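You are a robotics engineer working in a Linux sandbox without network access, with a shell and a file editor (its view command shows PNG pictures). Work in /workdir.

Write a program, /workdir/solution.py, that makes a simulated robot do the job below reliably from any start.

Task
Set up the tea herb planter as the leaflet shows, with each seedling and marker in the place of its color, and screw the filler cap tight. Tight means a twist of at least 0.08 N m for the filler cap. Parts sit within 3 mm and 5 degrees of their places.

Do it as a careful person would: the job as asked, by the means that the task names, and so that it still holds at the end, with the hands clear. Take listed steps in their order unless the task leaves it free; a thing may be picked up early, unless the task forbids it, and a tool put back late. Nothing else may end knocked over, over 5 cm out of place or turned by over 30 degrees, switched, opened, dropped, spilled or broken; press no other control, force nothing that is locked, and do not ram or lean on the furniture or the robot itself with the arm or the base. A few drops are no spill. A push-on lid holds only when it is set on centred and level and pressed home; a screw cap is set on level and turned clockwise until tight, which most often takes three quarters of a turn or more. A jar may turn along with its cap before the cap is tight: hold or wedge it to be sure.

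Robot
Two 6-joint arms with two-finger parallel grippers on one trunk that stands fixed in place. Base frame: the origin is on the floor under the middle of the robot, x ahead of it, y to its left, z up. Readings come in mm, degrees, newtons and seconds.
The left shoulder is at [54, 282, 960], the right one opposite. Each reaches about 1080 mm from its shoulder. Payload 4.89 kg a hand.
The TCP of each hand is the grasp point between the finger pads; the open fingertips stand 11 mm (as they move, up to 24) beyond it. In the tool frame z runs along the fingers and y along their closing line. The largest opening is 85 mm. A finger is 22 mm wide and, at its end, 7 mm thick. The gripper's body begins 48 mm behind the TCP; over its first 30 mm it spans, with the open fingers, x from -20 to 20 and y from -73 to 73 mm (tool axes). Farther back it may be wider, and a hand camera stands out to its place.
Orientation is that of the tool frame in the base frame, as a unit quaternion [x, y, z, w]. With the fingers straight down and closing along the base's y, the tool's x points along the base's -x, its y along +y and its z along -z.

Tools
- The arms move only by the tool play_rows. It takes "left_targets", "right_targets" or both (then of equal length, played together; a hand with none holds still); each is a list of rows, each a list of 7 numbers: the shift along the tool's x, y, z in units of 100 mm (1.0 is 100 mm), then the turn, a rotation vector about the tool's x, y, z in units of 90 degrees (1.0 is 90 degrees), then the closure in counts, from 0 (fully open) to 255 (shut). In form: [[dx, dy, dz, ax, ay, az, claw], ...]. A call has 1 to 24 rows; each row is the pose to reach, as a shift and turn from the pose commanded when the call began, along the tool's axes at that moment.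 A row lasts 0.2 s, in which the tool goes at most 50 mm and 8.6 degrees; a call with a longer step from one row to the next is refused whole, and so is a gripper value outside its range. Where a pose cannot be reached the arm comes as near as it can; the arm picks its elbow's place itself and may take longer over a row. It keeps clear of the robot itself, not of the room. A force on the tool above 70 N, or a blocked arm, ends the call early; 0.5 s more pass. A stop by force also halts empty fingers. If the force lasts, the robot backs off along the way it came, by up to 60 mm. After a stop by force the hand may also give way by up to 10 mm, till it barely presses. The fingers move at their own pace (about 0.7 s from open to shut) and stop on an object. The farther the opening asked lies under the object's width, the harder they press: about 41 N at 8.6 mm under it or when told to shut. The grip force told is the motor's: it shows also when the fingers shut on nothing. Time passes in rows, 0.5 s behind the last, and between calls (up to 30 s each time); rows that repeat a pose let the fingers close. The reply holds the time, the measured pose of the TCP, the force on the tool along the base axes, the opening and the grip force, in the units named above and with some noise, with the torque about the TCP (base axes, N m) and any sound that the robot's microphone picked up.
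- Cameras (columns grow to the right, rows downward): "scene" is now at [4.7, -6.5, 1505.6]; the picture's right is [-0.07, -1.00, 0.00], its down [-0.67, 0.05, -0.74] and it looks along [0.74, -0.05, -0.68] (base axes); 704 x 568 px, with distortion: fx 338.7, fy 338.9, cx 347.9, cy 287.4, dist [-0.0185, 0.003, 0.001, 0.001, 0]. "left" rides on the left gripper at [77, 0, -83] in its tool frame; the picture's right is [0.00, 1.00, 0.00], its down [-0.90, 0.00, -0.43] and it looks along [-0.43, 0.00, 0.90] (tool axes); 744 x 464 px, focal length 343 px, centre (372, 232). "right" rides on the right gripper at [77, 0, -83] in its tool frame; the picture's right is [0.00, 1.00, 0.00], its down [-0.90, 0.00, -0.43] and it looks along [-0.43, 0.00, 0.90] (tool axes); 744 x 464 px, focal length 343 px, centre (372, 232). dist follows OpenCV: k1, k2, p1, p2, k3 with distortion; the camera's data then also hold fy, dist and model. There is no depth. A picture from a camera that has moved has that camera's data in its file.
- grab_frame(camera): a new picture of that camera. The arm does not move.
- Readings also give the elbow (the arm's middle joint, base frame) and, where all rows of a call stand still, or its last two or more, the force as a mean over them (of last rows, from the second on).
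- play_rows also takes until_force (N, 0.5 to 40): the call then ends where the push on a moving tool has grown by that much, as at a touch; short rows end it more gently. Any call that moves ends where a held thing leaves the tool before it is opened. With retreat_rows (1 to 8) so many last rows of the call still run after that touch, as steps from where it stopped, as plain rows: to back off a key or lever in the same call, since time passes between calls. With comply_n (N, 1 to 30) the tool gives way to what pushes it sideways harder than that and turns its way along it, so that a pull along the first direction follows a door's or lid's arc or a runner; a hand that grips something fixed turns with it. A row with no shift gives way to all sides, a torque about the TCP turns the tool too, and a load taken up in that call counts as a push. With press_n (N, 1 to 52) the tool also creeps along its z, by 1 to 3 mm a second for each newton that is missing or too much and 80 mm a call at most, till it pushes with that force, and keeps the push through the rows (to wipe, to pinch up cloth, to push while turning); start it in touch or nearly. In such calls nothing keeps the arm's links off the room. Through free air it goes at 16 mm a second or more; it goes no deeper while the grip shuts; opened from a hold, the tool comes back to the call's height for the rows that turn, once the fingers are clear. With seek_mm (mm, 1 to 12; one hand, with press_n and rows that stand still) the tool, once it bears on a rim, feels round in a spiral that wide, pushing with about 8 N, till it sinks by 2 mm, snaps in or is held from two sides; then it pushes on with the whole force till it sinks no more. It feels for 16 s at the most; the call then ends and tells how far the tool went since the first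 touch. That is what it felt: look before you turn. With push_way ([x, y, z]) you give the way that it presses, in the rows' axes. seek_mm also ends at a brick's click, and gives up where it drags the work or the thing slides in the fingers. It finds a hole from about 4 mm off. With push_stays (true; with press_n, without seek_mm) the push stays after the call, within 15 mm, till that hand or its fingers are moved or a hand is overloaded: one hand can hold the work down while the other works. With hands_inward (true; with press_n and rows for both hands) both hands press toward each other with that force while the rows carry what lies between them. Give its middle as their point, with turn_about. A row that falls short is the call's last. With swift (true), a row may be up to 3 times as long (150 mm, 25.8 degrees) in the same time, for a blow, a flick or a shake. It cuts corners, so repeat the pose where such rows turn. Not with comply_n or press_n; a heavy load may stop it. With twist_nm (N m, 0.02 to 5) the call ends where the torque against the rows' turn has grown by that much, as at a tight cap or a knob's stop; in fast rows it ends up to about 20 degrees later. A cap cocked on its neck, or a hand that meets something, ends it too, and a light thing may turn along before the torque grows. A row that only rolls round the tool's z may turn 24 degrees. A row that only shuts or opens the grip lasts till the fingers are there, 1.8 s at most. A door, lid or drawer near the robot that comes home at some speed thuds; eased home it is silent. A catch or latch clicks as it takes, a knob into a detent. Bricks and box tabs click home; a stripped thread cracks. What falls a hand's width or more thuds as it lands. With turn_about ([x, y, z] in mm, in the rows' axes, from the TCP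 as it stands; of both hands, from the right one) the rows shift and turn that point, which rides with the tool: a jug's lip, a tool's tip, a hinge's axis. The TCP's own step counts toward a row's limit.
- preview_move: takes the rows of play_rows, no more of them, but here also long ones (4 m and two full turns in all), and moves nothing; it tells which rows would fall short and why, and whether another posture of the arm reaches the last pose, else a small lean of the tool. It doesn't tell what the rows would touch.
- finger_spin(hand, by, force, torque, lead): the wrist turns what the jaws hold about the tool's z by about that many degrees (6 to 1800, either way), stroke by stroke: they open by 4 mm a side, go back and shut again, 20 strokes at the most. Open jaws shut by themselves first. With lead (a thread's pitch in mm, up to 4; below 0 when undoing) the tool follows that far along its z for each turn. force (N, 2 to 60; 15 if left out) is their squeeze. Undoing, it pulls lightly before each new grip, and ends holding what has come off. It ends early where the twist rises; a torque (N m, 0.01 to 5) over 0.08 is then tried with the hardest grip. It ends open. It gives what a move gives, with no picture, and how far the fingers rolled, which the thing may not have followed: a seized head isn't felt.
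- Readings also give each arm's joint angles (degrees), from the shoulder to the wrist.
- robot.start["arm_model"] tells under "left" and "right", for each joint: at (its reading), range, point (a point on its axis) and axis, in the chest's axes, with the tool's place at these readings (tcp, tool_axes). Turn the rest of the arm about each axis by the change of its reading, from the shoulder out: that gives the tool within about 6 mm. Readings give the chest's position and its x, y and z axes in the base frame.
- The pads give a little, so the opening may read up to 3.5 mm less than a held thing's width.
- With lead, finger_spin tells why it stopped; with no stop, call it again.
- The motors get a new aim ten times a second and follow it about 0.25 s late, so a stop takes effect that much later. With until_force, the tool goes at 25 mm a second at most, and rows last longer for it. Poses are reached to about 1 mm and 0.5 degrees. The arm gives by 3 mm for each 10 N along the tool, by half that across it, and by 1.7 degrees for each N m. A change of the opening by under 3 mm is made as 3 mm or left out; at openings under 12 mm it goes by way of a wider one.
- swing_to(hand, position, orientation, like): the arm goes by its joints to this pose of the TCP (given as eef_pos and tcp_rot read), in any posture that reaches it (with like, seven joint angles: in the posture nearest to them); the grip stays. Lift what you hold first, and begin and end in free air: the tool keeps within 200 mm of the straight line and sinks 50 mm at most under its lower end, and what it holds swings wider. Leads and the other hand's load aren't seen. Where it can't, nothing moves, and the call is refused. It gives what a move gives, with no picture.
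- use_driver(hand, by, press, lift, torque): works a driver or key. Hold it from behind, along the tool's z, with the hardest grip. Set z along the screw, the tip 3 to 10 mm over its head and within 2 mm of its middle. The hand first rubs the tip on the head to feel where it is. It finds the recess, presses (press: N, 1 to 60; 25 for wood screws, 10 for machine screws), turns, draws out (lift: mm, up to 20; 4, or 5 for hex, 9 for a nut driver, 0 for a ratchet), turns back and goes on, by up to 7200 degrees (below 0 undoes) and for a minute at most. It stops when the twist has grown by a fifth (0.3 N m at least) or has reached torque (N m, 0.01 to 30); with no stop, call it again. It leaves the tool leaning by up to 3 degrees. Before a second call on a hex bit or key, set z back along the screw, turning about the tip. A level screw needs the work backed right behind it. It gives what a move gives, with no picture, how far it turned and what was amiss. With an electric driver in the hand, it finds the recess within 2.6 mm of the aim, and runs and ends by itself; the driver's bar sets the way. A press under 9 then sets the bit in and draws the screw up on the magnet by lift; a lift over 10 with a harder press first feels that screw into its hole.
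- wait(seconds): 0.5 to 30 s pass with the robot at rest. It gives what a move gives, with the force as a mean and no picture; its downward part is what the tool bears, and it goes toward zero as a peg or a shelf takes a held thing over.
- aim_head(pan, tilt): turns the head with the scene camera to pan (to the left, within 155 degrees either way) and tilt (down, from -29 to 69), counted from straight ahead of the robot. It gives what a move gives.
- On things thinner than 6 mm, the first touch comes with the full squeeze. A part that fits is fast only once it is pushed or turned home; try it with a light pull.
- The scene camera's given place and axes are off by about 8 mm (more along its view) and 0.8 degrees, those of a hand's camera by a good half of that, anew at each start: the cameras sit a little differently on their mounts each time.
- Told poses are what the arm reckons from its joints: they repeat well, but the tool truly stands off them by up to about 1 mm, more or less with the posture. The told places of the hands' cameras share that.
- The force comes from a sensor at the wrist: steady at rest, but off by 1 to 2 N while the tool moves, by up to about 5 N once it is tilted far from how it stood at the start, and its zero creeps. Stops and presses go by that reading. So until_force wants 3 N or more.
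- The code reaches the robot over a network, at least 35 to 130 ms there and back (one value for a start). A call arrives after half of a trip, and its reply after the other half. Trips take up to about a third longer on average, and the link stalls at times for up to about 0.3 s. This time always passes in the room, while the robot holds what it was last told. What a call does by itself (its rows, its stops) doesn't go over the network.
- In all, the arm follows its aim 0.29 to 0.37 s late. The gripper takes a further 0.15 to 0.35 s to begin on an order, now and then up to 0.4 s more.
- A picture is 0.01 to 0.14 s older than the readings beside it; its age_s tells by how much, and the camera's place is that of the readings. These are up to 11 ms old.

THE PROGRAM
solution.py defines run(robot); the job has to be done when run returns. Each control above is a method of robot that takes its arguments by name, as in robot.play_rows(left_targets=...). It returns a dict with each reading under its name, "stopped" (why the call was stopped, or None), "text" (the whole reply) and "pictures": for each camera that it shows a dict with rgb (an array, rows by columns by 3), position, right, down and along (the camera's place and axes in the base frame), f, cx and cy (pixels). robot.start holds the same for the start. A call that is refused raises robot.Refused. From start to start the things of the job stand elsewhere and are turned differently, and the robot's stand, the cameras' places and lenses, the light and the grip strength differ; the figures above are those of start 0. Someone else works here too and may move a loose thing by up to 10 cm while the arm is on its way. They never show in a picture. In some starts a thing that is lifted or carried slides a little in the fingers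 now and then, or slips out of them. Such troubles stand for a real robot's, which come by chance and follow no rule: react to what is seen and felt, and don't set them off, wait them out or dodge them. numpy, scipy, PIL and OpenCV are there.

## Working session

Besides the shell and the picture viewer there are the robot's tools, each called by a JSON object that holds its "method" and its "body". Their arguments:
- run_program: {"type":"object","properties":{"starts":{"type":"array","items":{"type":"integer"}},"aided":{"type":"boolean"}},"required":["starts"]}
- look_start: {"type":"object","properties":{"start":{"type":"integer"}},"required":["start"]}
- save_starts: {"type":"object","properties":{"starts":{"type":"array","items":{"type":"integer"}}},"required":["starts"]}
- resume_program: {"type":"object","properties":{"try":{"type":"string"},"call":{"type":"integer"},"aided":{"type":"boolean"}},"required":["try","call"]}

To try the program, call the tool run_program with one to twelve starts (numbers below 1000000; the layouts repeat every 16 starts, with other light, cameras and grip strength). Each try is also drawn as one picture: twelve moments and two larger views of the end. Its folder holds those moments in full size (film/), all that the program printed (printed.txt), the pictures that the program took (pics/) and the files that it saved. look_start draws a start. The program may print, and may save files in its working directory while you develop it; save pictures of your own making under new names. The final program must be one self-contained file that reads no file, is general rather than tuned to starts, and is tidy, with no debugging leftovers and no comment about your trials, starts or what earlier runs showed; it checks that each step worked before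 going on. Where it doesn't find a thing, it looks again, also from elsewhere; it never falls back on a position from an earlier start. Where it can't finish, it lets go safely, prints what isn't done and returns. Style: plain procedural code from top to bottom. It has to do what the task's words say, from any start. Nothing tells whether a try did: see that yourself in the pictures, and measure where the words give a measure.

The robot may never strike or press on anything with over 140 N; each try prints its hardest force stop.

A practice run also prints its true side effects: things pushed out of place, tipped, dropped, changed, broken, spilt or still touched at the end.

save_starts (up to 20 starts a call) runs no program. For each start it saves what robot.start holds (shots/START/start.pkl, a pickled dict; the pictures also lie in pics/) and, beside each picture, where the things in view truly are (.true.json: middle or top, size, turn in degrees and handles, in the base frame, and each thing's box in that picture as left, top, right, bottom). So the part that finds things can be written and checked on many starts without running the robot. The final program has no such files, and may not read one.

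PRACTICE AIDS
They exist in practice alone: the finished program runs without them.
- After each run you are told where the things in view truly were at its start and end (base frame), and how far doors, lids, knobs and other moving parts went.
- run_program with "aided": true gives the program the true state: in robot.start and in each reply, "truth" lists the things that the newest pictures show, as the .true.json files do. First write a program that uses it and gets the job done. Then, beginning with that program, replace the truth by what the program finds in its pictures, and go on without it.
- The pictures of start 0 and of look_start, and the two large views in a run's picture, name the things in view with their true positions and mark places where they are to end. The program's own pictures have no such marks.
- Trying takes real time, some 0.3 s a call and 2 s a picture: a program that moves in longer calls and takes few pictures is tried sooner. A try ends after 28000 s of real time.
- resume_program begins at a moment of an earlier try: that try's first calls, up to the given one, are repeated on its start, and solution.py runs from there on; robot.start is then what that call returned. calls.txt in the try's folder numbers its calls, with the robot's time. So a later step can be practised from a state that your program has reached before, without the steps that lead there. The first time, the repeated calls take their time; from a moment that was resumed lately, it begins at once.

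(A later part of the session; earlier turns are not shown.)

View /workdir/v/a.png

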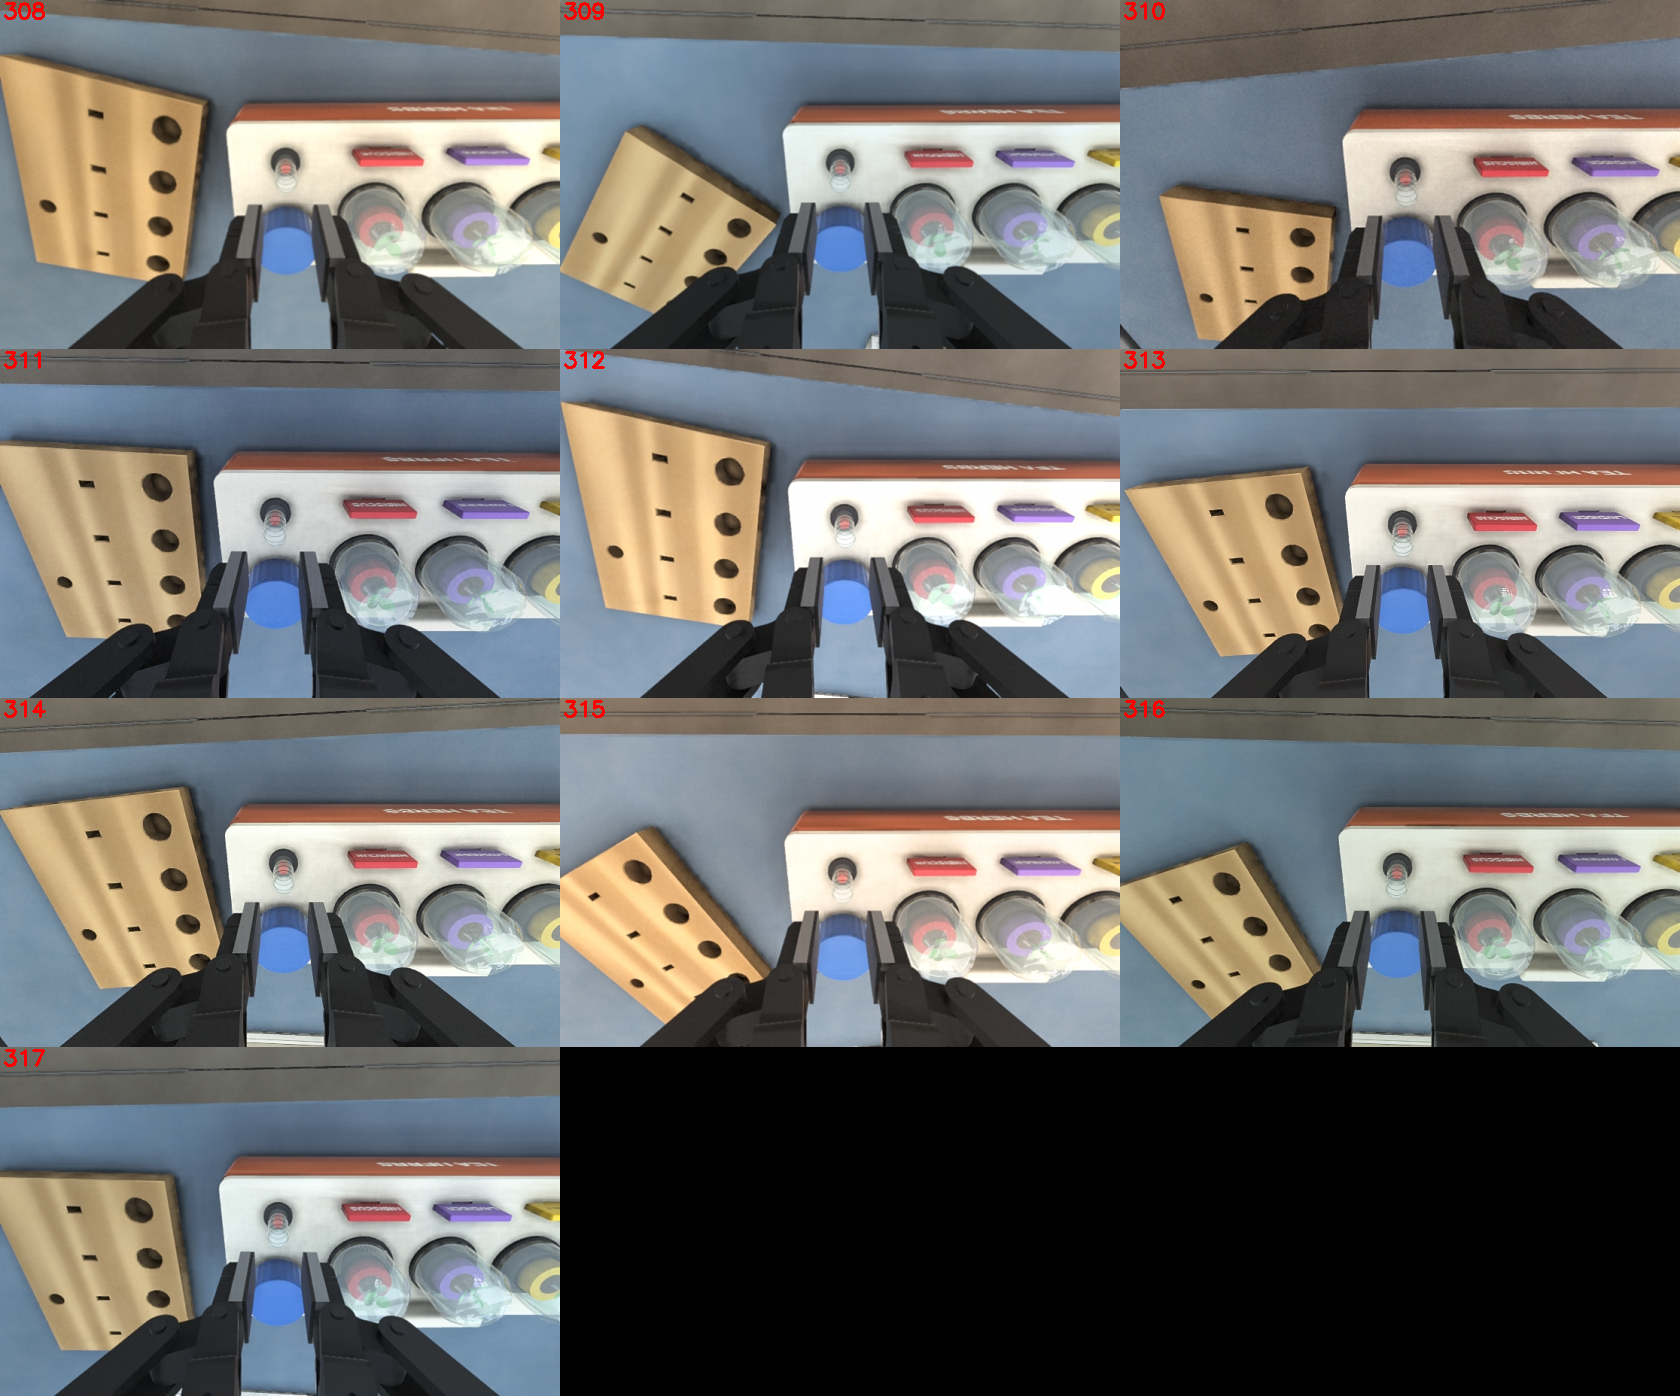

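View /workdir/runs/051_start309/film.png

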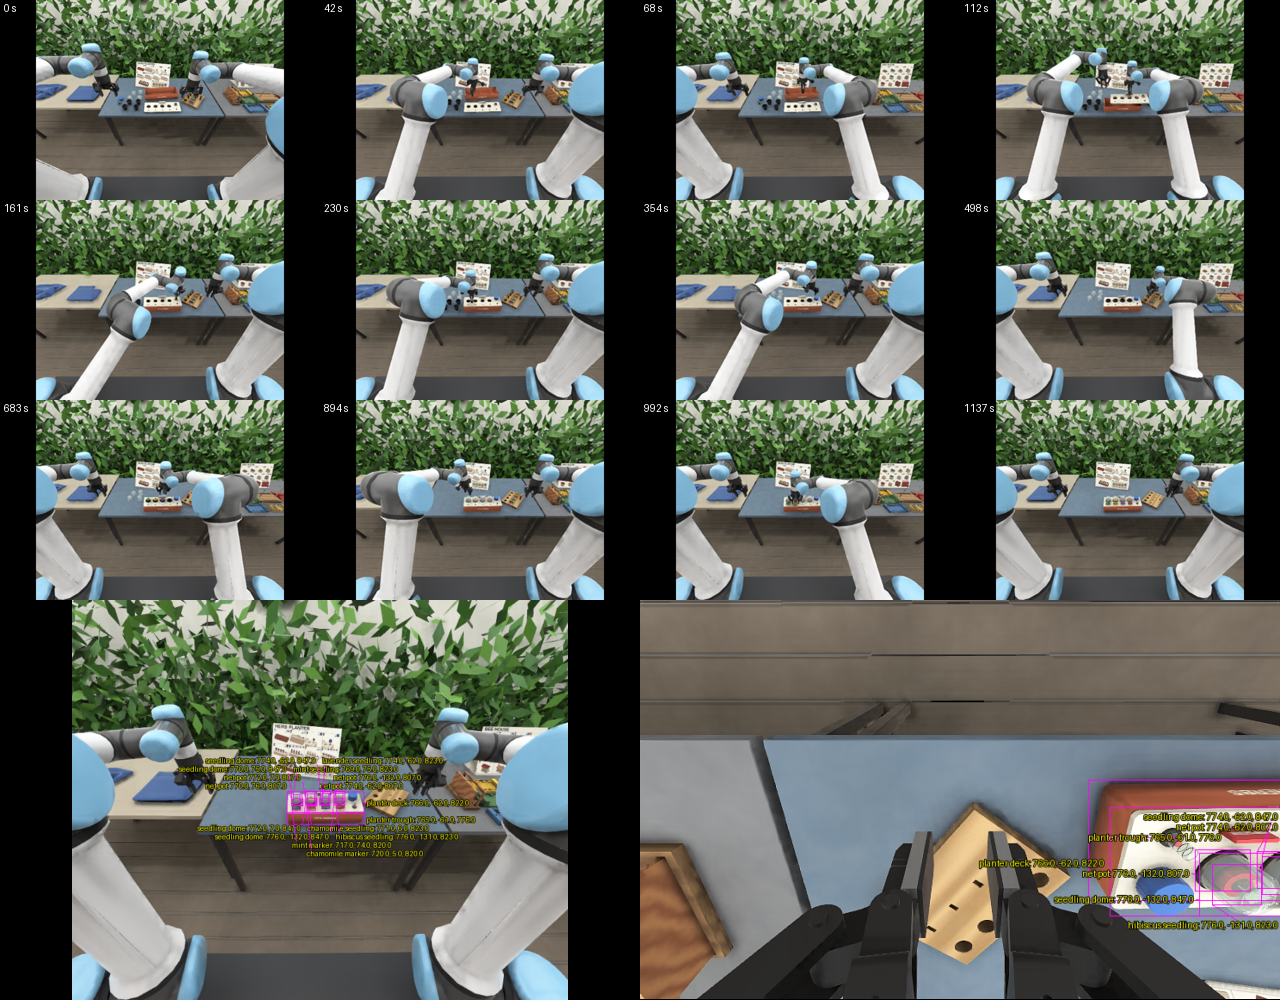

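```bash
cd /workdir; python - <<'E'
import glob,cv2,numpy as np
def sheet(items,out,cols=7,w=270):
    rows=[]
    for s,a,b in items:
        ps=sorted(glob.glob(f'runs/051_start{s}/pics/*.png'))[3:]
        ims=[]
        for i in range(a,min(b,len(ps))):
            im=cv2.resize(cv2.imread(ps[i]),(w,int(w*464/744)),interpolation=cv2.INTER_AREA)
            cv2.putText(im,f'{s}:{i} '+ps[i].split('/')[-1][:3],(3,14),0,0.5,(0,0,255),1); ims.append(im)
        while len(ims)%cols: ims.append(np.zeros_like(ims[0]))
        rows+=[np.hstack(ims[i:i+cols]) for i in range(0,len(ims),cols)]
    cv2.imwrite(out,np.vstack(rows))
sheet([(309,55,83),(314,95,123)],'v/a.png')
sheet([(312,75,102),(317,19,40)],'v/b.png')
sheet([(308,35,62)],'v/c.png')
E
```

```text
(no output)
```

View /workdir/v/a.png

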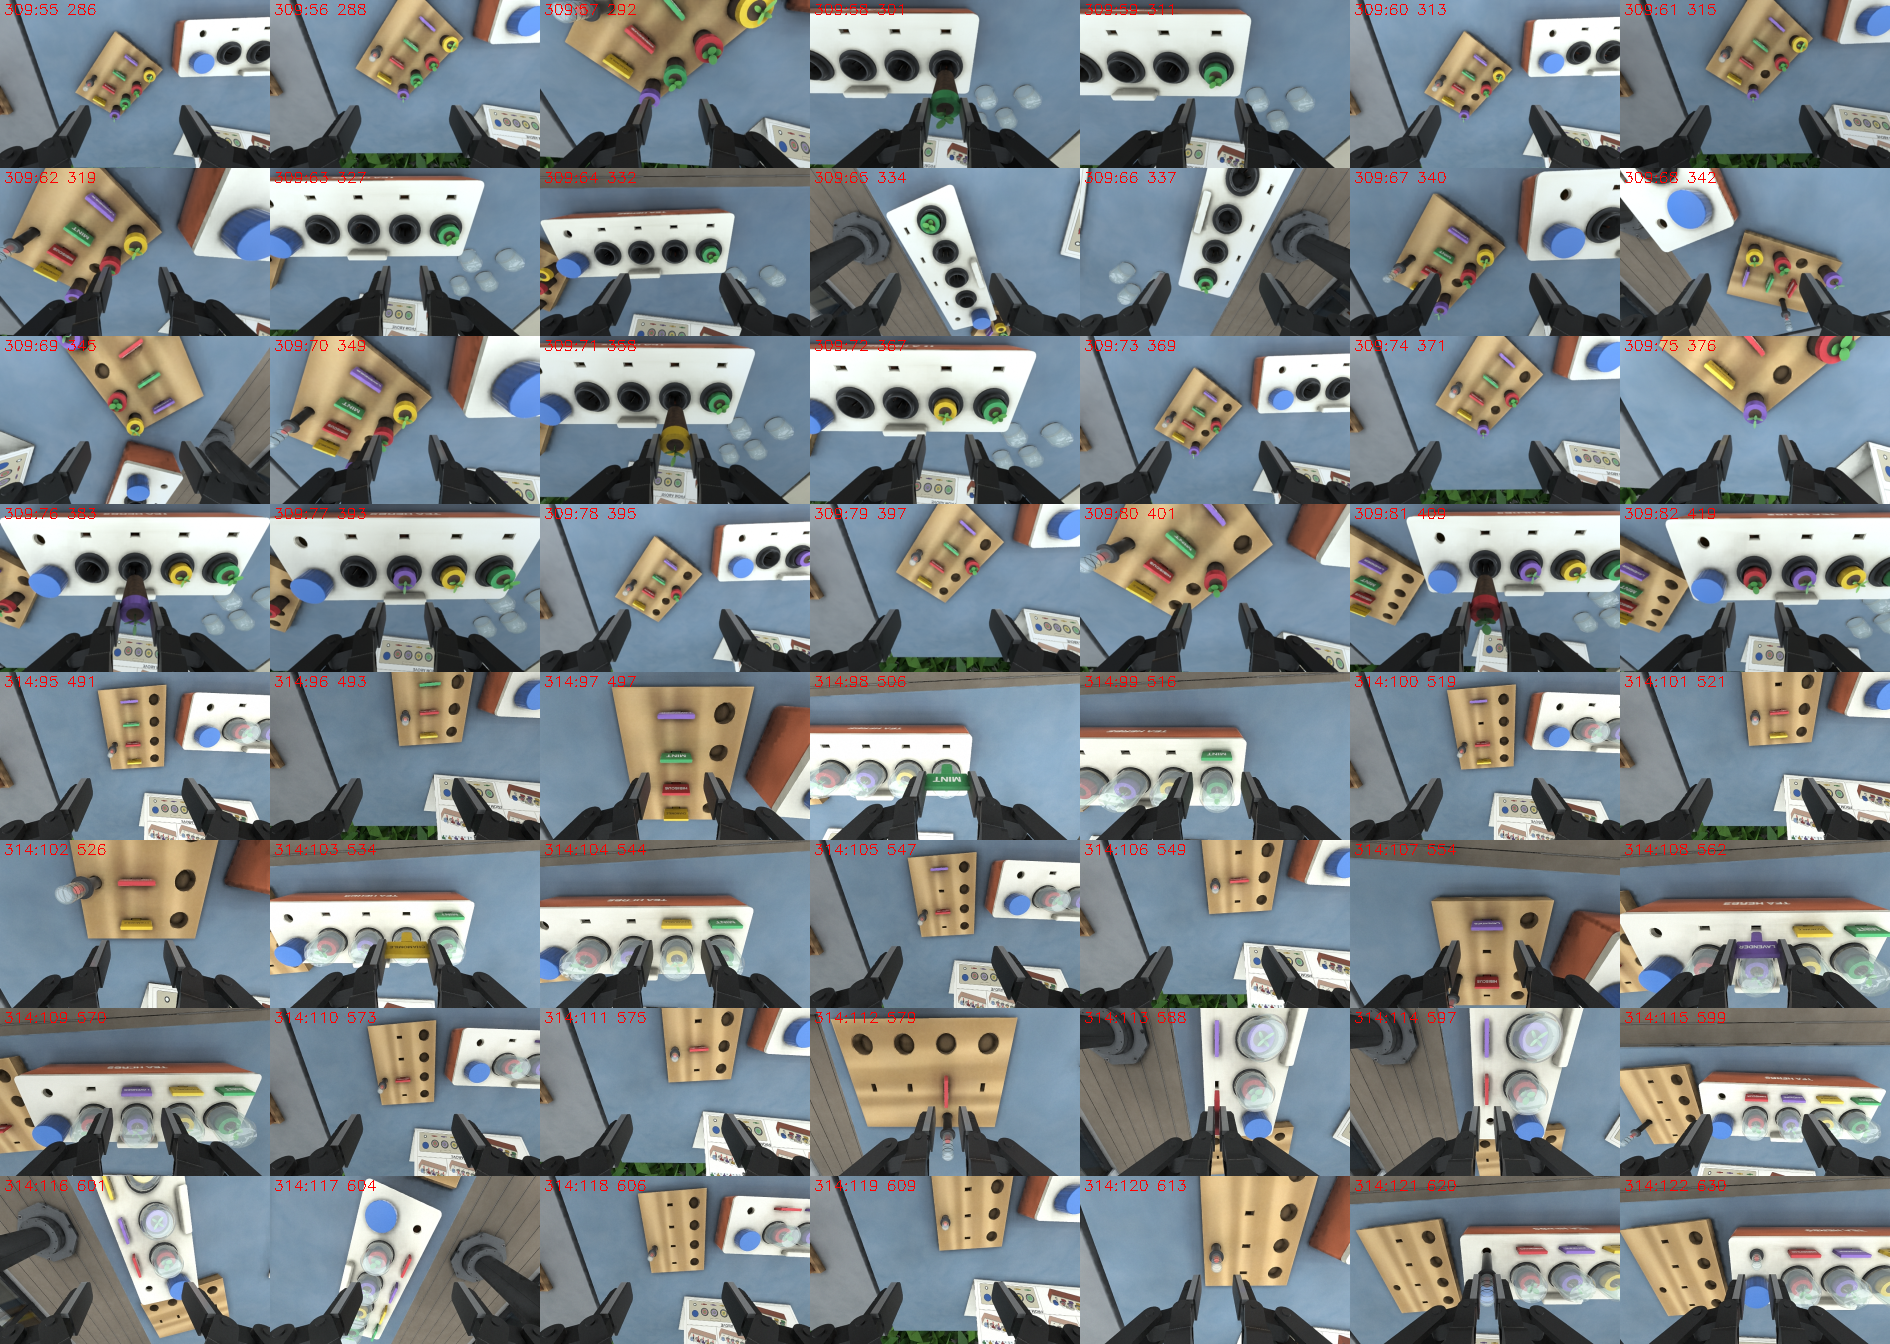

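View /workdir/v/b.png

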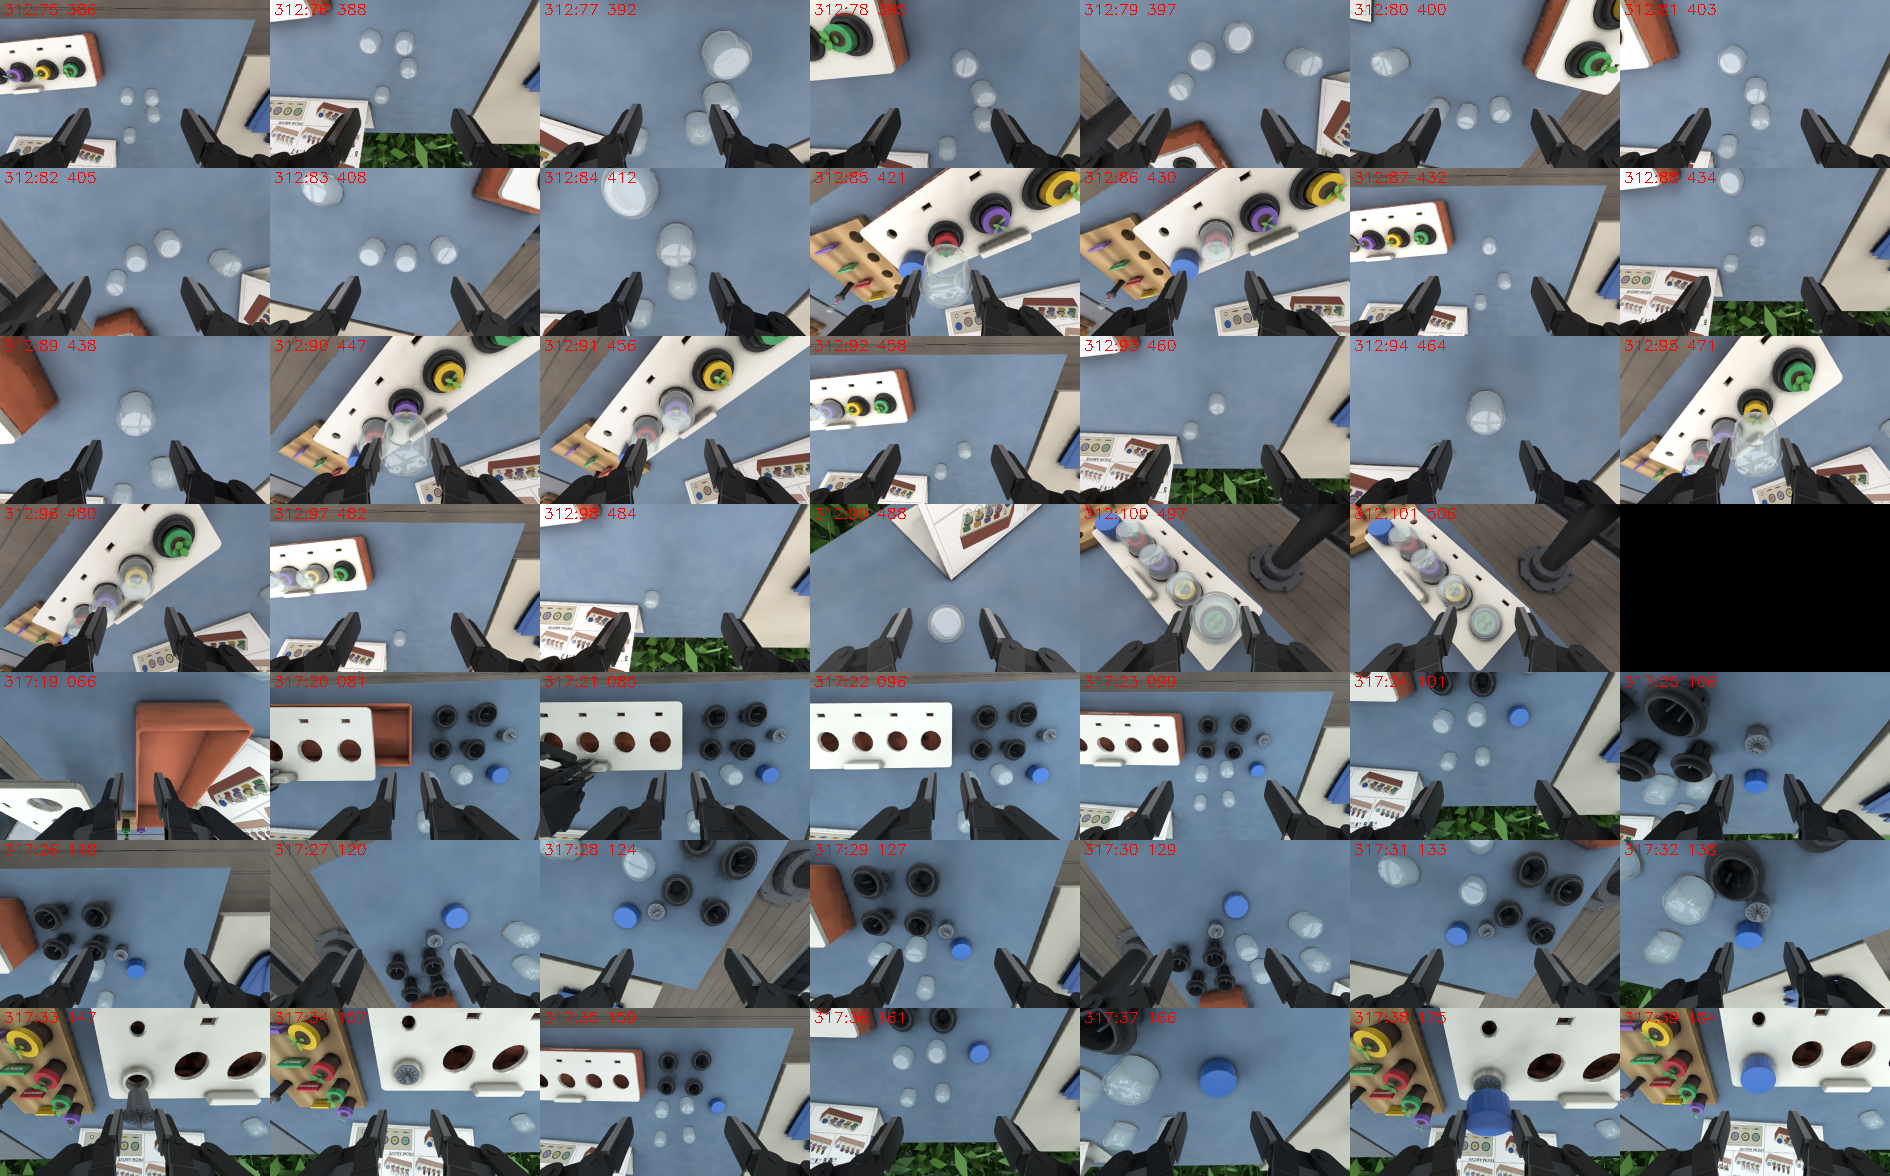

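View /workdir/v/c.png

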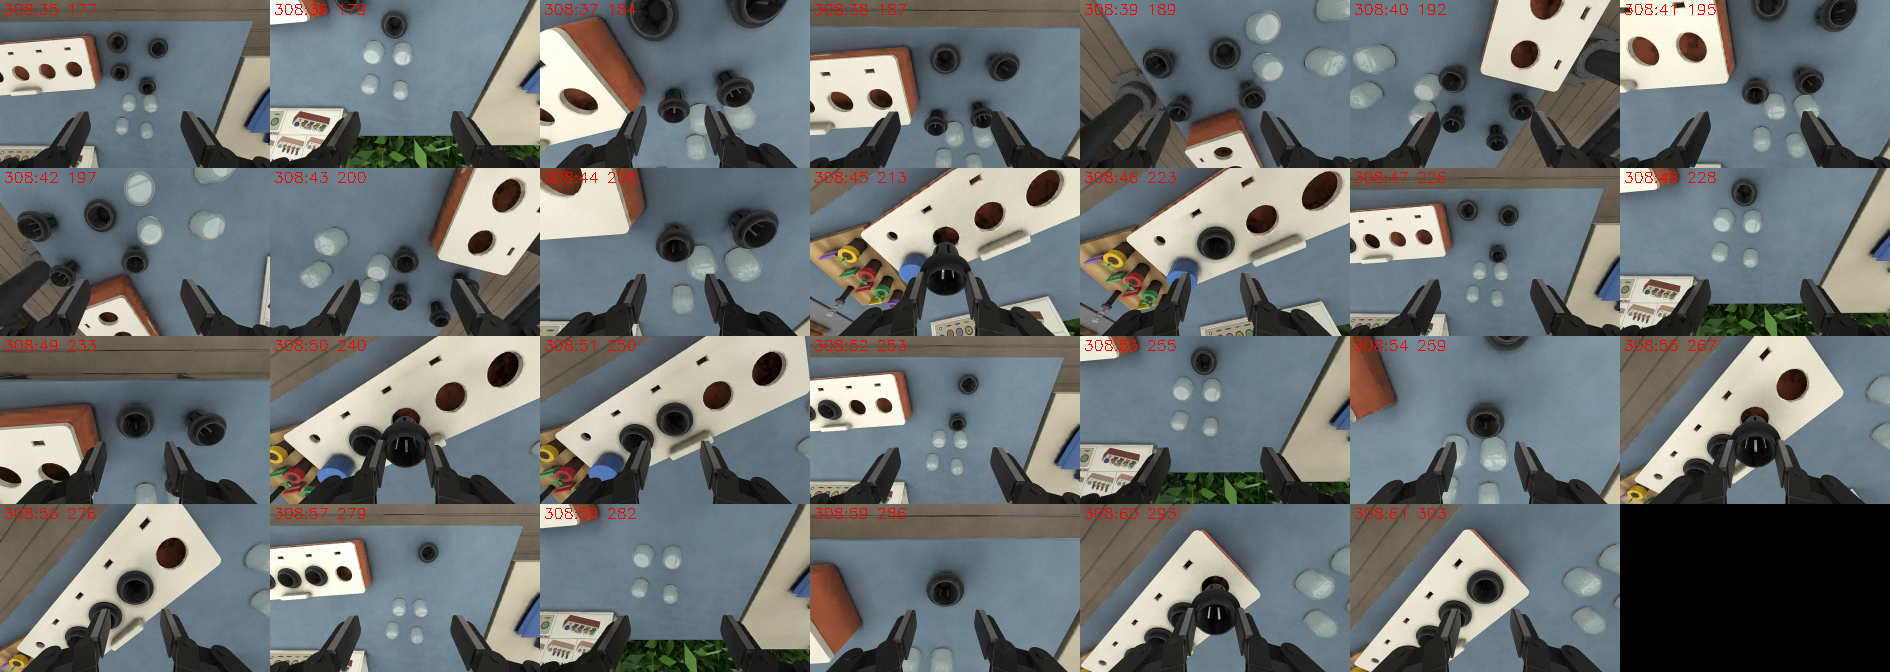

